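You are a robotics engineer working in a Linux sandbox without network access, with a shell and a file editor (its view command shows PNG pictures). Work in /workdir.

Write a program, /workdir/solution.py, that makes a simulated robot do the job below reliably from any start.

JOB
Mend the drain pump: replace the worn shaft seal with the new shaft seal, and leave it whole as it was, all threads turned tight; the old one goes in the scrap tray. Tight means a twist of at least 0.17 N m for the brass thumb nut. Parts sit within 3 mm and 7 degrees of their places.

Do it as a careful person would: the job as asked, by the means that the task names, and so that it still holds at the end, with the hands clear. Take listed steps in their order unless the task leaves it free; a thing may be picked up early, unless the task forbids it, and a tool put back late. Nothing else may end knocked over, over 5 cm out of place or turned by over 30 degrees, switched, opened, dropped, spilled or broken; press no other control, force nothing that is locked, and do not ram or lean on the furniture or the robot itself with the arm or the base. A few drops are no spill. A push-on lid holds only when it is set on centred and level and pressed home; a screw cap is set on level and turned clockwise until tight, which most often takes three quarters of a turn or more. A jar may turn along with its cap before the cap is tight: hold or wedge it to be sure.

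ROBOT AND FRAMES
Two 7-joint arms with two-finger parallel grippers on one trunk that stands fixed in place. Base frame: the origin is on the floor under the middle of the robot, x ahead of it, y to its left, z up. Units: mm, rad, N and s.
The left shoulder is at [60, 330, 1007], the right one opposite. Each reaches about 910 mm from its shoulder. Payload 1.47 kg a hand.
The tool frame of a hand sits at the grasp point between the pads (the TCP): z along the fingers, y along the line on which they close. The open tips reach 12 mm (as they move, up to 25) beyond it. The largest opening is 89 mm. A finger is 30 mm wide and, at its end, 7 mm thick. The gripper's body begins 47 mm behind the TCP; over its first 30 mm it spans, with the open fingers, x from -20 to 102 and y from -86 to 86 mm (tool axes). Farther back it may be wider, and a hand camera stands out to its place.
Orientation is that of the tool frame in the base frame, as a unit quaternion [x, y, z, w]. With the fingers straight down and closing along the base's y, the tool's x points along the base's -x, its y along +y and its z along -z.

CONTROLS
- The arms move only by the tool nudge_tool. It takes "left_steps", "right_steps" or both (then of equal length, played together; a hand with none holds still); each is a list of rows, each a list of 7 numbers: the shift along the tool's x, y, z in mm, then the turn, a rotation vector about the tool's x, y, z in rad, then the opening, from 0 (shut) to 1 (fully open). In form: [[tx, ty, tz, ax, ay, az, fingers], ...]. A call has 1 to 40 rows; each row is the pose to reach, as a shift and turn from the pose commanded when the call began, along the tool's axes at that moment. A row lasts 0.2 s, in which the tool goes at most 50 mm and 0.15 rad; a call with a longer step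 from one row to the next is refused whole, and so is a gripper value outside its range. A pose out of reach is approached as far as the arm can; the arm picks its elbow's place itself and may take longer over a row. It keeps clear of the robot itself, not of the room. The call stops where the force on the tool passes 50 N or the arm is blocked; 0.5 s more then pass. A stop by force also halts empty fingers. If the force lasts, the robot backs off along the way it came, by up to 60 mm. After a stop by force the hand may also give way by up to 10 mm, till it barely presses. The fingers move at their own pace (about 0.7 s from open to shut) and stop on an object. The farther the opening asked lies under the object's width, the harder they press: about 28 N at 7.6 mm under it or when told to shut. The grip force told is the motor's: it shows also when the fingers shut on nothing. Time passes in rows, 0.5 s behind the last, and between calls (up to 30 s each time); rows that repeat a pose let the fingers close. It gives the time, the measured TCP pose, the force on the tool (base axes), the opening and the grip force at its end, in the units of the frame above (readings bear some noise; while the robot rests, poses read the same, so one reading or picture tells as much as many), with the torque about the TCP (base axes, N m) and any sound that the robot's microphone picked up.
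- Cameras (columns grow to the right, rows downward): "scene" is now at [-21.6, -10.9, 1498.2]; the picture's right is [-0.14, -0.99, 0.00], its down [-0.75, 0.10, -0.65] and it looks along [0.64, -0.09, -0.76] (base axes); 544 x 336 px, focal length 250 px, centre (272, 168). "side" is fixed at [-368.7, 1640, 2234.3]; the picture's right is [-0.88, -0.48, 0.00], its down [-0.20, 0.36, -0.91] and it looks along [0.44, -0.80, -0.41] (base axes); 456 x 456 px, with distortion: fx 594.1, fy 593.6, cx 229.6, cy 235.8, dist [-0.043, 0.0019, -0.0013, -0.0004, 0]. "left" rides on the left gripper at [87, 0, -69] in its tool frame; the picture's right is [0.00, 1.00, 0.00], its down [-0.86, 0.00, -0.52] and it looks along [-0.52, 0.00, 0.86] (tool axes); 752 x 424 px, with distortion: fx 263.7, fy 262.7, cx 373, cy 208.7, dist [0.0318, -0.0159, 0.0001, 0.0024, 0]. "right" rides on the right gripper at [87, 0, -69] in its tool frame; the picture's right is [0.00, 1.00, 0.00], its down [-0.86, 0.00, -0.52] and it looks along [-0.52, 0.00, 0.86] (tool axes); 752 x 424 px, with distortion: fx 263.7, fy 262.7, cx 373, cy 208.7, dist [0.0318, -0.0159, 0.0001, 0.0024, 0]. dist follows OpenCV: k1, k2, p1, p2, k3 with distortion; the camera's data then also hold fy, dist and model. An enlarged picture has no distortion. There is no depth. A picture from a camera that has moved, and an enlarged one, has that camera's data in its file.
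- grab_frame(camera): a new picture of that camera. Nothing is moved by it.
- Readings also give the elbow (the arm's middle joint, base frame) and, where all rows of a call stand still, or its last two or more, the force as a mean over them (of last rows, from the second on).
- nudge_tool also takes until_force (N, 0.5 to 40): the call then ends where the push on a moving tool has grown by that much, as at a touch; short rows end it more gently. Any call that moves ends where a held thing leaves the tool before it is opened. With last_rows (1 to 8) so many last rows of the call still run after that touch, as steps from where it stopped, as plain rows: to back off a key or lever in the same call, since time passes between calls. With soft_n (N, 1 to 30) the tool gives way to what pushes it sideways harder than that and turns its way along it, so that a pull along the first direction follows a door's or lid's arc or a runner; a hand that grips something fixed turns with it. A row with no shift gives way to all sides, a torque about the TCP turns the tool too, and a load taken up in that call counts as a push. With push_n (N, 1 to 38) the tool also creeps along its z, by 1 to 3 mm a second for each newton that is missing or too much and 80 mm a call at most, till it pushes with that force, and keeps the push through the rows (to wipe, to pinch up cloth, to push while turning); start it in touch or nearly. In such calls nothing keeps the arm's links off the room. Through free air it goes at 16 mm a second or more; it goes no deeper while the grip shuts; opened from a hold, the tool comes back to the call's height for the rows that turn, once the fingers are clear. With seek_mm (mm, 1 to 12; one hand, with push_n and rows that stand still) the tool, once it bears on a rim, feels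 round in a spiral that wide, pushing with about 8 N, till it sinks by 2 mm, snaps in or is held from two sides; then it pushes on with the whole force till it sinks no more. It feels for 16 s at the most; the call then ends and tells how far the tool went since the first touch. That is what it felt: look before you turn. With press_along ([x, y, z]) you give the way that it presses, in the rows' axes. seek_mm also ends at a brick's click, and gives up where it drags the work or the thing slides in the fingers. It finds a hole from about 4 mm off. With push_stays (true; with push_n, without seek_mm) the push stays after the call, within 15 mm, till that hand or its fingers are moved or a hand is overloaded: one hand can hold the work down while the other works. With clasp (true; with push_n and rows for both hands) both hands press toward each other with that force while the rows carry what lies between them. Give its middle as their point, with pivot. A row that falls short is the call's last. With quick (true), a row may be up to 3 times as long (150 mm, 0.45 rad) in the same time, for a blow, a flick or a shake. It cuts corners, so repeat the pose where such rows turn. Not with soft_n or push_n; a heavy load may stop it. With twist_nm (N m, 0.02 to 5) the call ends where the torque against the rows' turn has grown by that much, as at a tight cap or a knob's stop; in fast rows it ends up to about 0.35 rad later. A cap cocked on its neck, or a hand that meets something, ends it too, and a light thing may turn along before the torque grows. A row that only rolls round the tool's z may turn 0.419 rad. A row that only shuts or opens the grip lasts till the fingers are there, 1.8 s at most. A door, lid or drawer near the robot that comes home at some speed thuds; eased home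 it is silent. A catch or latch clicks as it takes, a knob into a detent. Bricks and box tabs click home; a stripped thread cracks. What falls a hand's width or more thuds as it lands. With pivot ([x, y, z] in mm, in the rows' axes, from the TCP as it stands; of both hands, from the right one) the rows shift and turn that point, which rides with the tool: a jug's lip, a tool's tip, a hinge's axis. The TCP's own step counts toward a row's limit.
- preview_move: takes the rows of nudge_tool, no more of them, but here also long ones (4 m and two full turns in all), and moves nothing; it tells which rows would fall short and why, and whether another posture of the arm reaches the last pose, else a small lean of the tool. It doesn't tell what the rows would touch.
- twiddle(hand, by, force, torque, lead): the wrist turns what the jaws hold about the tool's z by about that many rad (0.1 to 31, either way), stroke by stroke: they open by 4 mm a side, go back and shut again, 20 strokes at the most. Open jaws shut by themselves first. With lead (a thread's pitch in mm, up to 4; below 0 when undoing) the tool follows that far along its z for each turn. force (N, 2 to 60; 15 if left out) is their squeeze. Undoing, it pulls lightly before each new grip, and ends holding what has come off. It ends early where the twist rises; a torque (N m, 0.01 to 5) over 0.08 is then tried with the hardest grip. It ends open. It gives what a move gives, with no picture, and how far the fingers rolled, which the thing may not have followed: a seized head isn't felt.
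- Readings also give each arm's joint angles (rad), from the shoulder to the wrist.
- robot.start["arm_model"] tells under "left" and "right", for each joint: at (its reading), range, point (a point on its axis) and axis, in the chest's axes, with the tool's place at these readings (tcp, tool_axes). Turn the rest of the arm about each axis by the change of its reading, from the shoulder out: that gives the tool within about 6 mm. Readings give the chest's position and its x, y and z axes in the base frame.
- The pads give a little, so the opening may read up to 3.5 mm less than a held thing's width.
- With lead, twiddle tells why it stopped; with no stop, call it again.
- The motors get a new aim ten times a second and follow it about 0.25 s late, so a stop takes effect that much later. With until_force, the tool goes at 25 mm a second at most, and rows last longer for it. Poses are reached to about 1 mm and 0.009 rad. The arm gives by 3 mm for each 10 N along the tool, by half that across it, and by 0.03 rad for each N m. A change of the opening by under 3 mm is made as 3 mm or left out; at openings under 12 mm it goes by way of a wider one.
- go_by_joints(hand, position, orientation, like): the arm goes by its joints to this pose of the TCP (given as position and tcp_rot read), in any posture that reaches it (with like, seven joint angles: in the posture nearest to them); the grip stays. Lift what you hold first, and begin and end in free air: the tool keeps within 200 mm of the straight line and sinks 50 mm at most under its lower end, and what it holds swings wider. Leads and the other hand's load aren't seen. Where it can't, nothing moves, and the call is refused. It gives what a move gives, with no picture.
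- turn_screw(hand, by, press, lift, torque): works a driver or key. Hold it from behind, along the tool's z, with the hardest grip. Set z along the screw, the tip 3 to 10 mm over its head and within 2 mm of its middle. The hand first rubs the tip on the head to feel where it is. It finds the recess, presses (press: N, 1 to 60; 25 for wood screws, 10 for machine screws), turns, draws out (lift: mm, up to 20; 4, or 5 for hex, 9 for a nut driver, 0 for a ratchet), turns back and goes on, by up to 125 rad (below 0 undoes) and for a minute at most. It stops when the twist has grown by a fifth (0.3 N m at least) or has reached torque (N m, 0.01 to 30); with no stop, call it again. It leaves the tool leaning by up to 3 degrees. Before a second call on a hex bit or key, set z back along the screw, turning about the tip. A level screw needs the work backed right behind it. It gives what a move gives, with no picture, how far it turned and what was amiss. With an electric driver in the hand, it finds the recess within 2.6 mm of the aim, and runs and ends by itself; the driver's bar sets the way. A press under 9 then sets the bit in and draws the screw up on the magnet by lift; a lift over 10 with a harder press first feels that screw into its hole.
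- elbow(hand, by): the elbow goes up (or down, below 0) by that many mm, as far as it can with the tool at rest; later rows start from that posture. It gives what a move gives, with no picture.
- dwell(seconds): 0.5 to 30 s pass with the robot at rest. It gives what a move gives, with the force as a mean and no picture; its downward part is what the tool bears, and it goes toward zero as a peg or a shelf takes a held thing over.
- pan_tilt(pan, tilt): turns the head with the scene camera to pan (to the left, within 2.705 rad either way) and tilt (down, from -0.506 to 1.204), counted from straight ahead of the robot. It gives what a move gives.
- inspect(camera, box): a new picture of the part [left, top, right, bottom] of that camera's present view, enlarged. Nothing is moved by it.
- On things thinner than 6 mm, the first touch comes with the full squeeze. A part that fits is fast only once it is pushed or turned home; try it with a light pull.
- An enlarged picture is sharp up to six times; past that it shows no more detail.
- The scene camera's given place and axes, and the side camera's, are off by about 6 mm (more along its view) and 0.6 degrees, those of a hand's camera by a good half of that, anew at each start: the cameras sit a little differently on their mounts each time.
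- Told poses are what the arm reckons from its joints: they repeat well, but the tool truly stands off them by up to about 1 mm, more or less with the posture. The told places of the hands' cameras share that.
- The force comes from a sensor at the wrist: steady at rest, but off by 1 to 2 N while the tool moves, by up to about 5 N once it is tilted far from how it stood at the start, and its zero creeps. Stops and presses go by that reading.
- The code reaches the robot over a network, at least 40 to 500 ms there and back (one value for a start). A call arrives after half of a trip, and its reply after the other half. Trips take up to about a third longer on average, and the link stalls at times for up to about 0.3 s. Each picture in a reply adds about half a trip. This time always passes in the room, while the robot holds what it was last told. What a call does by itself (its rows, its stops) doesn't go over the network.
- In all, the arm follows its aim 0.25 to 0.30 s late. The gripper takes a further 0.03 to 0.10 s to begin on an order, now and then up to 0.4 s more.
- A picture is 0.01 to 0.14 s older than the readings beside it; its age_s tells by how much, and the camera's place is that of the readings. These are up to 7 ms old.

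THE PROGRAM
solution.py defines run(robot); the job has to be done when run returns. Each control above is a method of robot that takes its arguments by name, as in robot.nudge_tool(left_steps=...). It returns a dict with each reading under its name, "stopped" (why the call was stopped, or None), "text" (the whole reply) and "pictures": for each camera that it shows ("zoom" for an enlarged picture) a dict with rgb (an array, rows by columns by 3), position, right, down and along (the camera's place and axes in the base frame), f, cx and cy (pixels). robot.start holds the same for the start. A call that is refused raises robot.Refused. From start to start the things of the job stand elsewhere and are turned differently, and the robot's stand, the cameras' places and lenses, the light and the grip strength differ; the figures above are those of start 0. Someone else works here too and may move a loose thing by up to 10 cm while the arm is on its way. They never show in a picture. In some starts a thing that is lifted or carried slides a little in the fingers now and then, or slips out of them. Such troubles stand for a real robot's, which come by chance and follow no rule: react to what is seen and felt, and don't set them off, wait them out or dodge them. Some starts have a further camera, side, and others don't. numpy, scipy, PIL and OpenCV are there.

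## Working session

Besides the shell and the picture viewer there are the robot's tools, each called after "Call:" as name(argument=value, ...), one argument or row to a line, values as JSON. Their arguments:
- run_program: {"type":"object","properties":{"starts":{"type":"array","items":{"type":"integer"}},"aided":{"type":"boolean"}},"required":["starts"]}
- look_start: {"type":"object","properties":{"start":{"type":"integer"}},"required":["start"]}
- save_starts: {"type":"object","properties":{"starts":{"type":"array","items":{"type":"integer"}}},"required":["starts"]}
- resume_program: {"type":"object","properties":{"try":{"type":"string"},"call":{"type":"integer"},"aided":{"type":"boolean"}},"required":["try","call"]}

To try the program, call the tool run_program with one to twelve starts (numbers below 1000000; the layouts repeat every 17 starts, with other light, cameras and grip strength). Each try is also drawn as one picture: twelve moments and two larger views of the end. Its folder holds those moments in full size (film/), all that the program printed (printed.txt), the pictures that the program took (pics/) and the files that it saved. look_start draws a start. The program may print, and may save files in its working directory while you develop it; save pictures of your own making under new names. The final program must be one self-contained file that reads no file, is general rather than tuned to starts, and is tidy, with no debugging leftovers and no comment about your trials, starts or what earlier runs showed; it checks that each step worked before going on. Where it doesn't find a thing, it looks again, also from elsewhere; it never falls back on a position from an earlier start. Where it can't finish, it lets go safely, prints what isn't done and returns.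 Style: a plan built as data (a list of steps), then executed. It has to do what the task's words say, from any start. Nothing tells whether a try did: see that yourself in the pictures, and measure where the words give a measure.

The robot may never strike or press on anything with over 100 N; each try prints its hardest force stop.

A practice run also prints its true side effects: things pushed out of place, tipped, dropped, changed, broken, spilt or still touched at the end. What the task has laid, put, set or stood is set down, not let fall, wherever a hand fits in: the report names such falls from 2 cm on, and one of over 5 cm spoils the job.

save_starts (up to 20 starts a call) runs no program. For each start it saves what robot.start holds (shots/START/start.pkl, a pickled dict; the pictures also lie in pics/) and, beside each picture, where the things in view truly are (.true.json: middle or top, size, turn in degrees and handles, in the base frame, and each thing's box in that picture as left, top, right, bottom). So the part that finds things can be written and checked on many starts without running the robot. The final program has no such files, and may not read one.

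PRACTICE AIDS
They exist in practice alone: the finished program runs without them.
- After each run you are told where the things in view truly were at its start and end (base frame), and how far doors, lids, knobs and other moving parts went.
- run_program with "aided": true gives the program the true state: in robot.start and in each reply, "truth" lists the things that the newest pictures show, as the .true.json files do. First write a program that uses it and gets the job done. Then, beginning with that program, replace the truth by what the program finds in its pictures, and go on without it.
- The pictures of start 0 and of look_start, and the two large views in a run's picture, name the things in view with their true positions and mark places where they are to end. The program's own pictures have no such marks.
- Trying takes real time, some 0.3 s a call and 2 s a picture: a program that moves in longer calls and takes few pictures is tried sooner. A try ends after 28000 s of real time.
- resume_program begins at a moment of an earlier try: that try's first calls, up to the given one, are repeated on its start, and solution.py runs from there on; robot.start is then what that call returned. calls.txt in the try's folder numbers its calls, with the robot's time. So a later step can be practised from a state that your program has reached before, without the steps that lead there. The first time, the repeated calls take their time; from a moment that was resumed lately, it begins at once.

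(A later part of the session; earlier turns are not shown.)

Call:
run_program(
  starts=[3,4,6,8,10,11,14,16],
  aided=true,
)

```text
start 3: the program ran to its end; ended at 1292 s after 797 calls; force stops 0; side effects: none; picture: runs/030_start3/film.png
truly, at the start (base frame, mm): new shaft seal middle [471.0, 67.0, 748.0], turned 169.0 degrees; back plate middle [615.0, 180.0, 798.0], turned -90.0 degrees; pump cover middle [611.0, 180.0, 824.0], turned -90.0 degrees; brass thumb nut middle [670.0, 180.0, 840.0], turned -90.0 degrees; brass thumb nut middle [592.0, 230.0, 840.0], turned -90.0 degrees; brass thumb nut middle [592.0, 130.0, 840.0], turned -90.0 degrees; scrap tray top [597.0, -23.0, 744.0], turned 10.0 degrees; scrap tray middle [597.0, -23.0, 752.0], turned 10.0 degrees; pump motor middle [615.0, 180.0, 792.0], turned -90.0 degrees; pump kit board middle [570.0, 180.0, 735.0], turned -90.0 degrees
truly, at the end (base frame, mm): new shaft seal middle [471.0, 67.0, 748.0], turned 169.0 degrees; back plate middle [616.0, 180.0, 798.0], turned -92.0 degrees; impeller middle [506.0, 384.0, 750.0], turned -90.0 degrees; pump cover middle [641.0, 414.0, 770.0], turned -90.0 degrees; impeller cap middle [538.0, 449.0, 746.0], turned -90.0 degrees; brass thumb nut middle [440.0, 434.0, 748.0], turned -143.0 degrees; brass thumb nut middle [442.0, 316.0, 748.0], turned -151.0 degrees; brass thumb nut middle [441.0, 375.0, 748.0], turned -141.0 degrees; worn shaft seal middle [616.0, 180.0, 796.0], turned -90.0 degrees; scrap tray top [597.0, -23.0, 744.0], turned 10.0 degrees; scrap tray middle [597.0, -23.0, 752.0], turned 10.0 degrees; pump motor middle [616.0, 180.0, 792.0], turned -90.0 degrees; pump kit board middle [570.0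, 180.0, 735.0], turned -90.0 degrees
cover 0 True 582.2
impeller 0 True 876.1
impeller 1 True 991.0
find back plate: the back plate is not to be seen
find back plate: the back plate is not to be seen
back plate 0 False 1291.2

start 4: the program ran to its end; ended at 680 s after 377 calls; force stops 0; side effects: none; picture: runs/030_start4/film.png
truly, at the start (base frame, mm): new shaft seal middle [456.0, -100.0, 748.0], turned -143.0 degrees; back plate middle [615.0, 130.0, 798.0], turned -90.0 degrees; pump cover middle [611.0, 130.0, 824.0], turned -90.0 degrees; brass thumb nut middle [670.0, 130.0, 840.0], turned -90.0 degrees; brass thumb nut middle [592.0, 180.0, 840.0], turned -90.0 degrees; brass thumb nut middle [592.0, 80.0, 840.0], turned -90.0 degrees; scrap tray top [591.0, -61.0, 744.0], turned 125.0 degrees; scrap tray middle [591.0, -61.0, 752.0], turned 125.0 degrees; pump motor middle [615.0, 130.0, 792.0], turned -90.0 degrees; pump kit board middle [570.0, 130.0, 735.0], turned -90.0 degrees
truly, at the end (base frame, mm): new shaft seal middle [456.0, -100.0, 748.0], turned -143.0 degrees; back plate middle [615.0, 130.0, 798.0], turned -90.0 degrees; impeller middle [615.0, 130.0, 818.0], turned -90.0 degrees; pump cover middle [705.0, 374.0, 773.0], turned 25.0 degrees; impeller cap middle [615.0, 130.0, 835.0], turned -90.0 degrees; brass thumb nut middle [441.0, 385.0, 748.0], turned -129.0 degrees; brass thumb nut middle [439.0, 265.0, 748.0], turned -129.0 degrees; brass thumb nut middle [441.0, 325.0, 748.0], turned -120.0 degrees; scrap tray top [591.0, -61.0, 744.0], turned 125.0 degrees; pump kit board middle [570.0, 130.0, 735.0], turned -90.0 degrees; pump motor middle [615.0, 130.0, 792.0], turned -90.0 degrees
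find cover: the cover is not to be seen
find cover: the cover is not to be seen
cover 0 False 679.8

start 6: the program ran to its end; ended at 1826 s after 1030 calls; force stops 0; side effects: none; picture: runs/030_start6/film.png
truly, at the start (base frame, mm): new shaft seal middle [430.0, -271.0, 748.0], turned -57.0 degrees; back plate middle [615.0, -20.0, 798.0], turned -90.0 degrees; pump cover middle [610.0, -20.0, 824.0], turned -90.0 degrees; brass thumb nut middle [670.0, -20.0, 840.0], turned -90.0 degrees; brass thumb nut middle [592.0, 30.0, 840.0], turned -90.0 degrees; brass thumb nut middle [592.0, -70.0, 840.0], turned -90.0 degrees; scrap tray top [555.0, -178.0, 744.0], turned -90.0 degrees; scrap tray middle [555.0, -178.0, 752.0], turned -90.0 degrees; pump kit board middle [570.0, -20.0, 735.0], turned -90.0 degrees; pump motor middle [615.0, -20.0, 792.0], turned -90.0 degrees
truly, at the end (base frame, mm): new shaft seal middle [431.0, -271.0, 748.0], turned -57.0 degrees; back plate middle [575.0, 125.0, 750.0], turned 55.0 degrees; impeller middle [505.0, 185.0, 750.0], turned -180.0 degrees; pump cover middle [642.0, 219.0, 770.0], turned -89.0 degrees; impeller cap middle [535.0, 250.0, 746.0], turned -90.0 degrees; brass thumb nut middle [441.0, 235.0, 748.0], turned -116.0 degrees; brass thumb nut middle [441.0, 114.0, 748.0], turned -131.0 degrees; brass thumb nut middle [442.0, 176.0, 748.0], turned -116.0 degrees; worn shaft seal middle [482.0, -1.0, 748.0], turned 96.0 degrees; scrap tray top [556.0, -178.0, 744.0], turned -90.0 degrees; pump kit board middle [571.0, -20.0, 735.0], turned -90.0 degrees; pump motor middle [616.0, -19.0, 792.0], turned -90.0 degrees; scrap tray middle [556.0, -178.0, 752.0], turned -90.0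 degrees; leaflet middle [903.0, -75.0, 863.0], turned -102.0 degrees
cover 0 True 639.9
impeller 0 True 950.7
impeller 1 True 1130.7
back plate 0 True 1251.2
find back plate: the back plate lies where the fingers cannot get at it
find back plate: the back plate lies where the fingers cannot get at it
back plate 1 False 1403.9
worn seal 0 True 1796.9

start 8: the program ran to its end; ended at 1661 s after 1104 calls; force stops 0; side effects: pump old seal on the floor; pump old seal was dropped, not set down; picture: runs/030_start8/film.png
truly, at the start (base frame, mm): new shaft seal middle [557.0, -3.0, 748.0], turned 0.0 degrees; back plate middle [665.0, 130.0, 798.0], turned -90.0 degrees; pump cover middle [661.0, 130.0, 824.0], turned -90.0 degrees; brass thumb nut middle [720.0, 130.0, 840.0], turned -90.0 degrees; brass thumb nut middle [642.0, 180.0, 840.0], turned -90.0 degrees; brass thumb nut middle [642.0, 80.0, 840.0], turned -90.0 degrees; scrap tray top [605.0, -106.0, 744.0], turned -166.0 degrees; scrap tray middle [605.0, -106.0, 752.0], turned -166.0 degrees; pump kit board middle [620.0, 130.0, 735.0], turned -90.0 degrees; pump motor middle [665.0, 130.0, 792.0], turned -90.0 degrees
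truly, at the end (base frame, mm): new shaft seal middle [558.0, -3.0, 748.0], turned 0.0 degrees; back plate middle [618.0, 281.0, 750.0], turned -88.0 degrees; impeller middle [554.0, 337.0, 750.0], turned 0.0 degrees; pump cover middle [718.0, 394.0, 770.0], turned -90.0 degrees; impeller cap middle [587.0, 400.0, 746.0], turned -90.0 degrees; brass thumb nut middle [490.0, 386.0, 748.0], turned -133.0 degrees; brass thumb nut middle [492.0, 266.0, 748.0], turned -147.0 degrees; brass thumb nut middle [493.0, 328.0, 748.0], turned -138.0 degrees; worn shaft seal middle [-297.0, 1425.0, 8.0], turned -86.0 degrees; scrap tray top [272.0, 21.0, 88.0], turned -57.0 degrees; pump kit board middle [621.0, 130.0, 735.0], turned -90.0 degrees; pump motor middle [666.0, 130.0, 792.0], turned -90.0 degrees
cover 0 True 561.9
find impeller: the impeller slipped out of the fingers
impeller 0 True 833.4
impeller 1 True 998.5
back plate 0 True 1090.7
find back plate: the back plate is not to be seen
find back plate: the back plate is not to be seen
back plate 1 False 1367.8
find worn seal: the worn seal is not to be seen
find worn seal: the worn seal slipped out of the fingers
worn seal 0 False 1660.7

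start 10: the program ran to its end; ended at 1569 s after 847 calls; force stops 0; side effects: none; picture: runs/030_start10/film.png
truly, at the start (base frame, mm): new shaft seal middle [538.0, 88.0, 748.0], turned 118.0 degrees; back plate middle [665.0, 130.0, 798.0], turned -90.0 degrees; pump cover middle [661.0, 130.0, 824.0], turned -90.0 degrees; brass thumb nut middle [720.0, 130.0, 840.0], turned -90.0 degrees; brass thumb nut middle [642.0, 180.0, 840.0], turned -90.0 degrees; brass thumb nut middle [642.0, 80.0, 840.0], turned -90.0 degrees; scrap tray top [509.0, -137.0, 744.0], turned -65.0 degrees; scrap tray middle [509.0, -137.0, 752.0], turned -65.0 degrees; pump kit board middle [620.0, 130.0, 735.0], turned -90.0 degrees; pump motor middle [665.0, 130.0, 792.0], turned -90.0 degrees
truly, at the end (base frame, mm): new shaft seal middle [538.0, 88.0, 748.0], turned 118.0 degrees; back plate middle [665.0, 130.0, 798.0], turned -89.0 degrees; impeller middle [556.0, 335.0, 750.0], turned 0.0 degrees; pump cover middle [692.0, 364.0, 770.0], turned -90.0 degrees; impeller cap middle [588.0, 399.0, 746.0], turned -75.0 degrees; brass thumb nut middle [491.0, 385.0, 748.0], turned -133.0 degrees; brass thumb nut middle [491.0, 265.0, 748.0], turned -147.0 degrees; brass thumb nut middle [491.0, 326.0, 748.0], turned -137.0 degrees; scrap tray top [509.0, -137.0, 744.0], turned -65.0 degrees; scrap tray middle [509.0, -137.0, 752.0], turned -65.0 degrees; pump kit board middle [620.0, 130.0, 735.0], turned -90.0 degrees; pump motor middle [665.0, 130.0, 792.0], turned -90.0 degrees
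dropped cover: the cover slipped out of the fingers
cover 0 True 633.6
impeller 0 True 989.7
impeller 1 True 1127.9
find back plate: the back plate is not to be seen
find back plate: the back plate is not to be seen
back plate 0 False 1567.7

start 11: the program ran to its end; ended at 1298 s after 763 calls; force stops 0; side effects: none; picture: runs/030_start11/film.png
truly, at the start (base frame, mm): new shaft seal middle [606.0, 23.0, 748.0], turned 91.0 degrees; back plate middle [665.0, 180.0, 798.0], turned -90.0 degrees; pump cover middle [661.0, 180.0, 824.0], turned -90.0 degrees; brass thumb nut middle [720.0, 180.0, 840.0], turned -90.0 degrees; brass thumb nut middle [642.0, 230.0, 840.0], turned -90.0 degrees; brass thumb nut middle [642.0, 130.0, 840.0], turned -90.0 degrees; scrap tray top [710.0, -65.0, 744.0], turned -90.0 degrees; scrap tray middle [710.0, -65.0, 752.0], turned -90.0 degrees; pump kit board middle [620.0, 180.0, 735.0], turned -90.0 degrees; pump motor middle [665.0, 180.0, 792.0], turned -90.0 degrees
truly, at the end (base frame, mm): new shaft seal middle [606.0, 23.0, 748.0], turned 91.0 degrees; back plate middle [652.0, 242.0, 832.0], turned -68.0 degrees; impeller middle [556.0, 386.0, 750.0], turned 90.0 degrees; pump cover middle [691.0, 416.0, 770.0], turned -90.0 degrees; impeller cap middle [588.0, 450.0, 746.0], turned -90.0 degrees; brass thumb nut middle [493.0, 438.0, 748.0], turned -140.0 degrees; brass thumb nut middle [492.0, 316.0, 748.0], turned -150.0 degrees; brass thumb nut middle [492.0, 376.0, 748.0], turned -143.0 degrees; worn shaft seal middle [665.0, 181.0, 796.0], turned -90.0 degrees; scrap tray top [710.0, -65.0, 744.0], turned -90.0 degrees; pump motor middle [665.0, 181.0, 792.0], turned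 -90.0 degrees; pump kit board middle [620.0, 180.0, 735.0], turned -90.0 degrees; leaflet middle [940.0, 153.0, 863.0], turned -89.0 degrees; scrap tray middle [710.0, -65.0, 752.0], turned -90.0 degrees
cover 0 True 555.3
impeller 0 True 1046.7
impeller 1 True 1173.0
find back plate: the back plate lies where the fingers cannot get at it
find back plate: the back plate lies where the fingers cannot get at it
back plate 0 False 1297.3

start 14: the program ran to its end; ended at 1831 s after 939 calls; force stops 0; side effects: none; picture: runs/030_start14/film.png
truly, at the start (base frame, mm): new shaft seal middle [487.0, 159.0, 748.0], turned -143.0 degrees; back plate middle [615.0, 180.0, 798.0], turned -90.0 degrees; pump cover middle [611.0, 180.0, 824.0], turned -90.0 degrees; brass thumb nut middle [670.0, 180.0, 840.0], turned -90.0 degrees; brass thumb nut middle [592.0, 230.0, 840.0], turned -90.0 degrees; brass thumb nut middle [592.0, 130.0, 840.0], turned -90.0 degrees; scrap tray top [499.0, -89.0, 744.0], turned 27.0 degrees; scrap tray middle [499.0, -89.0, 752.0], turned 27.0 degrees
truly, at the end (base frame, mm): new shaft seal middle [487.0, 159.0, 748.0], turned -143.0 degrees; back plate middle [583.0, 237.0, 829.0], turned -42.0 degrees; impeller middle [506.0, 385.0, 750.0], turned 0.0 degrees; pump cover middle [643.0, 414.0, 770.0], turned -90.0 degrees; impeller cap middle [539.0, 449.0, 746.0], turned -90.0 degrees; brass thumb nut middle [442.0, 435.0, 748.0], turned -142.0 degrees; brass thumb nut middle [441.0, 315.0, 748.0], turned -143.0 degrees; brass thumb nut middle [443.0, 374.0, 748.0], turned -138.0 degrees; worn shaft seal middle [616.0, 180.0, 796.0], turned -90.0 degrees; scrap tray top [499.0, -89.0, 744.0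], turned 27.0 degrees; pump motor middle [616.0, 180.0, 792.0], turned -90.0 degrees; pump kit board middle [570.0, 180.0, 735.0], turned -90.0 degrees; leaflet middle [895.0, 190.0, 863.0], turned -82.0 degrees; scrap tray middle [499.0, -89.0, 752.0], turned 27.0 degrees
cover 0 True 620.9
impeller 0 True 1111.2
impeller 1 True 1671.9
take off back plate: the back plate slipped out of the fingers
find back plate: the back plate lies where the fingers cannot get at it
find back plate: the back plate lies where the fingers cannot get at it
back plate 0 False 1829.9

start 16: the program ran to its end; ended at 2067 s after 1306 calls; force stops 0; side effects: pump old seal on the floor; pump old seal was dropped, not set down; picture: runs/030_start16/film.png
truly, at the start (base frame, mm): new shaft seal middle [497.0, -136.0, 748.0], turned -12.0 degrees; back plate middle [665.0, 80.0, 798.0], turned -90.0 degrees; pump cover middle [661.0, 80.0, 824.0], turned -90.0 degrees; brass thumb nut middle [720.0, 80.0, 840.0], turned -90.0 degrees; brass thumb nut middle [642.0, 130.0, 840.0], turned -90.0 degrees; brass thumb nut middle [642.0, 30.0, 840.0], turned -90.0 degrees; scrap tray top [636.0, -118.0, 744.0], turned -145.0 degrees; scrap tray middle [636.0, -118.0, 752.0], turned -145.0 degrees; pump kit board middle [620.0, 80.0, 735.0], turned -90.0 degrees; pump motor middle [665.0, 80.0, 792.0], turned -90.0 degrees
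truly, at the end (base frame, mm): new shaft seal middle [497.0, -136.0, 748.0], turned -12.0 degrees; back plate middle [618.0, 234.0, 750.0], turned 81.0 degrees; impeller middle [494.0, 115.0, 766.0], turned -139.0 degrees; pump cover middle [692.0, 316.0, 770.0], turned -90.0 degrees; brass thumb nut middle [490.0, 335.0, 748.0], turned -109.0 degrees; brass thumb nut middle [491.0, 215.0, 748.0], turned -128.0 degrees; brass thumb nut middle [490.0, 277.0, 748.0], turned -43.0 degrees; scrap tray top [636.0, -118.0, 744.0], turned -145.0 degrees; scrap tray middle [636.0, -118.0, 752.0], turned -145.0 degrees; pump kit board middle [620.0, 80.0, 735.0], turned -90.0 degrees; pump motor middle [665.0, 81.0, 792.0], turned -90.0 degrees; leaflet middle [932.0, -17.0, 863.0], turned -86.0 degrees
unscrew right nut: the right nut slipped out of the fingers
cover 0 True 639.7
impeller 0 True 924.2
find impeller: the impeller cannot be stood on the board
find impeller: the impeller cannot be stood on the board
impeller 1 False 1522.0
take off back plate: the back plate slipped out of the fingers
find back plate: the back plate lies where the fingers cannot get at it
find back plate: the back plate lies where the fingers cannot get at it
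back plate 0 False 1689.9
find worn seal: the worn seal is not to be seen
find worn seal: the worn seal is not to be seen
worn seal 0 False 2066.1
```

```bash
cd /workdir; for f in runs/030_start*/log.txt; do echo $f; grep -E "LETGO|SOUGHT" $f | sed 's/moving.*//; s/  */ /g' | awk '{k=$2$3$4$5$6$7$8$9; if (k!=last) print; last=k}' | cut -c1-130 | grep -v "tilt 0 err.*lean [0-5] " ; done
```

```text
runs/030_start10/log.txt
 526.2 LETGO cover foot rel [ 10.82 95.43 113.2 ] 
 539.9 SOUGHT cover rel [-37.08 61.75 74. ] tilt 58 err [ 2.54 2.79 -2.08] lean 58 to 118
 882.9 LETGO impeller foot rel [-33.53 63.87 113.8 ] 
 910.3 SOUGHT impeller rel [-16.81 30.14 83. ] tilt 70 err [-0.29 -0.08 -1.1 ] lean 69 to -66
 1011.3 LETGO impeller foot rel [-31.67 59.5 113.5 ] 
 1042.2 SOUGHT impeller rel [-11.81 20.14 77. ] tilt 147 err [-0.07 0.03 -0.25] lean 150 to -59
 1222.0 LETGO back plate foot rel [-10. 36.86 113.72] 
 1403.3 SOUGHT back plate rel [ 0.69 -1.2 58. ] tilt 0 MISSED
runs/030_start11/log.txt
 457.5 LETGO cover foot rel [ 8.99 72.45 114.2 ] 
 469.2 SOUGHT cover rel [-28.4 64.18 73.9 ] tilt 59 err [ 1.84 3.73 -2.76] lean 59 to 111
 812.7 LETGO impeller foot rel [-46.69 87.31 113.9 ] 
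 836.9 SOUGHT impeller rel [-68.33 123.83 9.9 ] tilt 180 err [0.86 0.93 0.88] lean 178 to -3
 895.4 SOUGHT impeller rel [-194.33 40.83 9.9 ] tilt 180 err [0.62 0.05 0.87] lean 179 to -13
 942.7 SOUGHT impeller rel [-151.33 -50.17 9.9 ] tilt 180 err [ 0.31 -0.04 -0.31] lean 180 to 132
 990.1 SOUGHT impeller rel [-158.33 -11.17 25.9 ] tilt 98 err [-0.18 0.06 0.39] lean 98 to -63
 1065.2 LETGO impeller foot rel [-35.85 66.23 113.1 ] 
 1093.1 SOUGHT impeller rel [-13.33 20.83 75.9 ] tilt 135 err [ 0.31 0.78 -0.03] lean 137 to -59
 1255.6 LETGO back plate foot rel [-17.62 61.94 113.9 ] 
 1268.5 SOUGHT back plate rel [-13.61 60.83 91.9 ] tilt 61 err [ 0.67 0.45 -0.32] lean 62 to 48
runs/030_start14/log.txt
 499.7 LETGO cover foot rel [ 9.39 76.76 114.2 ] 
 523.9 SOUGHT cover rel [-16.99 70.68 73.7 ] tilt 55 err [ 5.87 -1. 1.63] lean 56 to 98
 856.9 LETGO impeller foot rel [-52.86 100.88 113.4 ] 
 886.1 SOUGHT impeller rel [-70.67 106.93 10.7 ] tilt 177 err [ 1.42 -1.23 0.98] lean 176 to -75
 1028.6 SOUGHT impeller rel [-173.67 18.93 25.7 ] tilt 100 err [-0.06 -1.4 0.07] lean 100 to 115
 1134.8 LETGO impeller foot rel [-52.19 99.96 114.1 ] 
 1176.3 SOUGHT impeller rel [-68.67 140.93 9.7 ] tilt 180 err [ 0.6 -0.38 0.83] lean 180 to 63
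 1240.7 SOUGHT impeller rel [-191.67 47.93 9.7 ] tilt 180 err [-0.01 -1.21 0.31] lean 179 to 159
 1365.9 SOUGHT impeller rel [-170.67 -9.07 25.7 ] tilt 100 err [111.34 -42.28 22.59] lean 102 to -6
 1790.4 LETGO back plate foot rel [-30.46 109.02 113.7 ] 
 1807.9 SOUGHT back plate rel [-32.94 58.75 88.7 ] tilt 69 err [ 0.54 -0.77 0.99] lean 70 to 145
runs/030_start16/log.txt
 63.6 SOUGHT new seal rel [-167.27 -216.09 8.9 ] tilt 0 err [-1.24 1.8 -1.91] lean 11 to -68
 275.2 SOUGHT right nut no truth err lean 90 to -110
 360.6 SOUGHT right nut no truth err lean 14 to -55
 526.6 LETGO cover foot rel [ 7.82 66.2 113.8 ] 
 537.9 SOUGHT cover rel [-27.25 65.93 74.9 ] tilt 58 err [ 3.05 2.54 -3.12] lean 59 to 110
 830.6 LETGO impeller foot rel [-31.14 59.37 114.1 ] 
 855.0 SOUGHT impeller rel [-22.18 34.28 80.9 ] tilt 89 err [-1.04 0.1 -1.05] lean 89 to -60
 942.6 LETGO impeller foot rel [-48.37 90.98 113.6 ] 
 967.8 SOUGHT impeller rel [-54.18 106.28 10.9 ] tilt 180 err [-1.4 0.52 -0.93] lean 179 to 149
 1025.5 SOUGHT impeller rel [-154.18 -1.72 10.9 ] tilt 180 err [-0.67 1. -0.47] lean 179 to 138
 1070.2 SOUGHT impeller rel [-154.18 1.28 10.9 ] tilt 180 err [-1.35 0.2 -0.77] lean 179 to 175
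 1192.6 SOUGHT impeller rel [-170.18 34.28 26.9 ] tilt 100 err [338.56 -34.54 -7.48] lean 80 to -5
 1594.1 LETGO back plate foot rel [-30.57 108.72 113.9 ] 
 1606.4 SOUGHT back plate rel [-46.42 152.74 10.9 ] tilt 180 err [-0.86 0.33 -1.54] lean 175 to 179
 1801.1 LETGO worn seal foot rel [-106.04 -46.6 107.9 ] 
 1934.7 SOUGHT worn seal rel [-180.36 544.68 -726.1 ] tilt 90 MISSED
 2066.1 SOUGHT worn seal no truth MISSED
runs/030_start3/log.txt
 432.5 LETGO cover foot rel [ 7.98 71.25 114.1 ] 
 505.5 SOUGHT cover rel [ 0.59 34.33 99.6 ] tilt 28 err [ 4.74 -1.69 -1.08] lean 28 to 54
 782.2 LETGO impeller foot rel [-15.45 29.34 113.7 ] 
 807.4 SOUGHT impeller rel [ 0.56 1.32 100.6 ] tilt 4 err [-0.27 -0.46 -0.6 ] lean 4 to -89
 894.1 LETGO impeller foot rel [-36.46 68.3 114.1 ] 
 921.4 SOUGHT impeller rel [-13.44 23.32 75.6 ] tilt 135 err [ 0.49 -0.97 -0.42] lean 138 to -62
 1074.0 LETGO back plate foot rel [ -9.07 31.85 113.79] 
 1165.0 SOUGHT back plate rel [ 0.59 0.42 57.6 ] tilt 0 MISSED
runs/030_start4/log.txt
 66.5 SOUGHT new seal rel [-158.98 -231.28 8.4 ] tilt 0 err [-0.17 2.45 -1.31] lean 10 to -75
 463.8 LETGO cover foot rel [ 8.31 73.87 113.81] 
 570.1 SOUGHT cover rel [ 90.19 243.65 33.4 ] tilt 150 MISSED
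runs/030_start6/log.txt
 115.8 SOUGHT new seal rel [-185.21 -250.88 7.8 ] tilt 0 err [-0.18 1.13 -0.08] lean 10 to -85
 525.4 LETGO cover foot rel [ 8.28 74.68 113.5 ] 
 548.0 SOUGHT cover rel [-23.48 66.68 73.8 ] tilt 57 err [ 3.96 2.79 -0.86] lean 57 to 106
 845.4 LETGO impeller foot rel [-17.25 31.59 113.3 ] 
 876.3 SOUGHT impeller rel [ 0.49 1.53 100.8 ] tilt 15 err [-0.14 0.05 0.01] lean 15 to 118
 972.4 LETGO impeller foot rel [-47.18 86.95 114.1 ] 
 1000.0 SOUGHT impeller rel [-65.51 106.53 9.8 ] tilt 180 err [-0.16 0.32 0.29] lean 180 to 130
 1062.1 SOUGHT impeller rel [-111.51 211.53 25.8 ] tilt 100 err [ 0.05 -0.02 1.25] lean 100 to 95
 1217.7 LETGO back plate foot rel [-38.58 135.31 114.51] 
 1241.0 SOUGHT back plate rel [-34.92 123.96 13.8 ] tilt 5 err [0.46 0.45 0.49] lean 5 to 95
 1317.7 LETGO back plate foot rel [-32.32 112.84 114.1 ] 
 1362.0 SOUGHT back plate rel [-40.92 143.96 9.8 ] tilt 180 err [ 0.72 -0.06 -0.12] lean 175 to 159
 1521.2 LETGO worn seal foot rel [-67.33 -29.85 108.1 ] 
 1677.2 SOUGHT worn seal rel [-126.57 -76.39 7.8 ] tilt 0 err [-0.17 0.01 0.34] lean 178 to 134
 1722.3 SOUGHT worn seal rel [-127.57 47.61 12.8 ] tilt 90 err [ 0.38 0.28 -0.84] lean 90 to 95
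runs/030_start8/log.txt
 58.4 SOUGHT new seal rel [-107.92 -132.57 7.9 ] tilt 0 err [-0.07 0.62 1.37] lean 11 to -67
 416.6 LETGO cover foot rel [ 9.21 75.89 113.3 ] 
 483.4 SOUGHT cover rel [-37.38 61.63 72.9 ] tilt 58 err [ 2.91 2.55 -1.3 ] lean 59 to 118
 753.7 LETGO impeller foot rel [-36.1 69.66 114.2 ] 
 775.9 SOUGHT impeller rel [-4.26 26.43 75.9 ] tilt 137 err [ 0.11 0.16 -0.24] lean 137 to -77
 849.9 LETGO impeller foot rel [-33.38 61.5 111.3 ] 
 933.5 SOUGHT impeller rel [-12.26 21.43 80.9 ] tilt 99 err [ 0.26 -0.55 -0.97] lean 99 to -77
 1069.5 LETGO back plate foot rel [-38.14 136.69 114.41] 
 1104.0 LETGO back plate foot rel [-33.06 114.64 114.14] 
 1228.9 SOUGHT back plate rel [-48.73 151.4 9.9 ] tilt 180 MISSED
 1467.3 LETGO worn seal foot rel [-34.66 -15.15 113.2 ] 
 1573.3 SOUGHT worn seal rel [-962.45 1295.31 -732.1 ] tilt 0 MISSED
```

View /workdir/runs/030_start8/film.png

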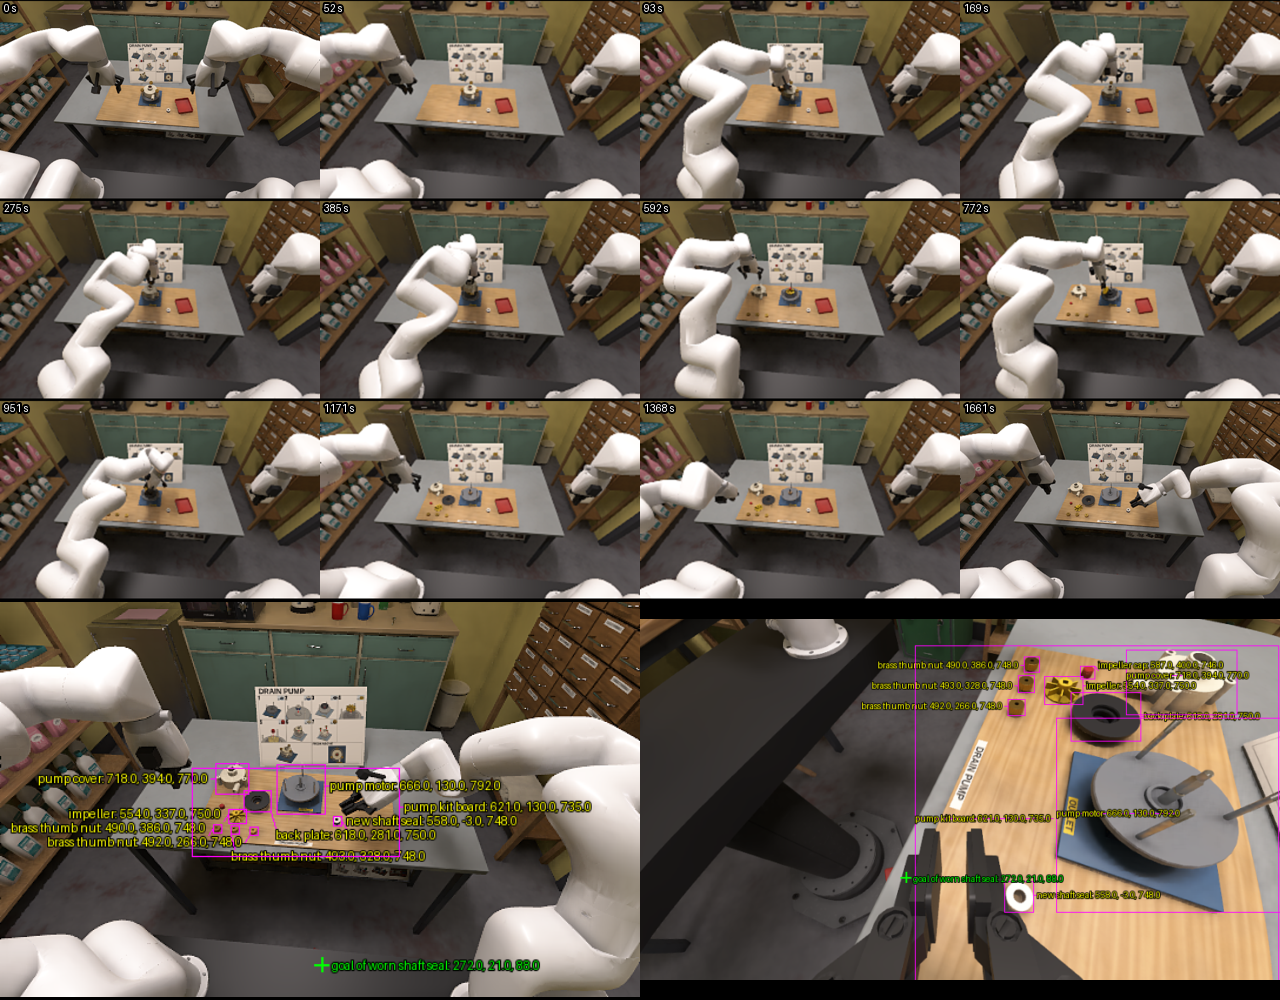

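```bash
cd /workdir && ls src tmp | head -120 && wc -l src/*.py && grep -n "LETGO\|SOUGHT\|slipped\|Trouble\|not done" runs/030_start8/log.txt | cut -c1-220 | tail -40
```

```text
src:
a_head.py
b_kit.py
c_see.py
d_arm.py
e_job.py
f_work.py
z_dev.py

tmp:
a.png
b.png
c1.py
c40.py
c41.py
c42.py
c43.py
clean_v1.py
col.py
d0.png
d1.png
d2.png
d3.png
d4.png
d5.png
d6.png
d9.png
dm.py
ed.py
ex.py
ex0.txt
ex1.txt
lg.py
lp.py
lp2.py
lp3.py
lp4.py
lp_1_1.png
lp_1_10.png
lp_1_2.png
lp_1_3.png
lp_1_4.png
lp_1_5.png
lp_1_6.png
lp_1_7.png
lp_1_8.png
lp_1_9.png
lp_5_1.png
lp_5_10.png
lp_5_11.png
lp_5_2.png
lp_5_3.png
lp_5_4.png
lp_5_5.png
lp_5_6.png
lp_5_7.png
lp_5_8.png
lp_5_9.png
m.png
m1.png
m2.png
mock
mock.py
nuts.py
nuts2.py
o.png
p1.py
p30.py
p31.py
p32.py
p33.py
p34.py
p35.py
p36.py
p37.py
p38.py
p39.py
p40.py
p41.py
p42.py
p43.py
p44.py
p45.py
p46.py
p47.py
p48.py
pose.py
pose2.py
pull.py
rl.sh
sk.py
sk2.py
sk3.py
sk4.py
sm.png
sm.py
sm2.png
sn.py
sp.py
src_v1
st1.py
v1.py
v2.py
v3.py
v4.py
v40.png
v5.py
v6.py
vl.py
w1.09.png
w14.09.png
xa.py
xb.py
xc.py
xd.py
xd2.py
xd3.py
xdrop.py
xe.py
xr.py
   74 src/a_head.py
  152 src/b_kit.py
  285 src/c_see.py
  285 src/d_arm.py
  313 src/e_job.py
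  547 src/f_work.py
   59 src/z_dev.py
 1715 total
78:   58.4 SOUGHT new seal rel [-107.92 -132.57    7.9 ] tilt 0 err [-0.07  0.62  1.37] lean 11 to -67
324:  416.6 LETGO cover foot rel [  9.21  75.89 113.3 ] moving [ 18.4  152.54  -0.  ]
326:  418.8 DROPPED the cover slipped out of the fingers
398:  483.4 SOUGHT cover rel [-37.38  61.63  72.9 ] tilt 58 err [ 2.91  2.55 -1.3 ] lean 59 to 118
463:  550.6 SOUGHT cover rel [ 29.62 231.63  29.9 ] tilt 0 err [-0.39  3.69 -0.15] lean 0 to 56
653:  753.7 LETGO impeller foot rel [-36.1   69.66 114.2 ] moving [-91.43 170.82  -0.  ]
655:  755.9 DROPPED the impeller slipped out of the fingers
693:  775.9 SOUGHT impeller rel [-4.26 26.43 75.9 ] tilt 137 err [ 0.11  0.16 -0.24] lean 137 to -77
719:  811.2 TROUBLE Trouble('the impeller slipped out of the fingers') at [('find', 1100), ('stand_up', 1251), ('set_down', 1190), ('carry', 925), ('travel', 698), ('reaches', 712), ('glide', 740), ('_dropping_send', 173
750:  825.7 SOUGHT impeller rel [-182.26   45.43    9.9 ] tilt 0 err [ 0.15 -0.   -0.86] lean 0 to 86
779:  849.9 LETGO impeller foot rel [-33.38  61.5  111.3 ] moving [-66.55 124.34  -0.  ]
781:  851.4 DROPPED the impeller slipped out of the fingers
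884:  933.5 SOUGHT impeller rel [-12.26  21.43  80.9 ] tilt 99 err [ 0.26 -0.55 -0.97] lean 99 to -77
940:  989.7 SOUGHT impeller rel [-111.26  206.43    9.9 ] tilt 0 err [ 0.16 -0.39 -0.05] lean 0 to 6
1034: 1069.5 LETGO back plate foot rel [-38.14 136.69 114.41] moving [-47.99 170.2    0.  ]
1036: 1071.4 DROPPED the back plate slipped out of the fingers
1063: 1081.3 SOUGHT back plate rel [-33.73 124.4    9.9 ] tilt 0 err [-0.22 -0.13  0.23] lean 1 to 151
1090: 1104.0 LETGO back plate foot rel [-33.06 114.64 114.14] moving [-54.2  192.25  -0.  ]
1092: 1105.8 DROPPED the back plate slipped out of the fingers
1247: 1228.9 SOUGHT back plate rel [-48.73 151.4    9.9 ] tilt 180 MISSED
1410: 1367.8 SOUGHT back plate rel [-48.73 151.4    9.9 ] tilt 180 MISSED
1512: 1467.3 LETGO worn seal foot rel [-34.66 -15.15 113.2 ] moving [-173.7   -76.81   -0.  ]
1514: 1468.7 DROPPED the worn seal slipped out of the fingers
1659: 1573.3 SOUGHT worn seal rel [-962.45 1295.31 -732.1 ] tilt 0 MISSED
1766: 1641.5 SOUGHT worn seal rel [-962.45 1295.31 -732.1 ] tilt 0 err [  964.   -1555.07   747.95] lean 99 to 15
1780: 1656.7 TROUBLE Trouble('the worn seal slipped out of the fingers') at [('find', 1100), ('stand_up', 1251), ('set_down', 1190), ('carry', 925), ('travel', 698), ('reaches', 712), ('glide', 740), ('_dropping_send', 1
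```

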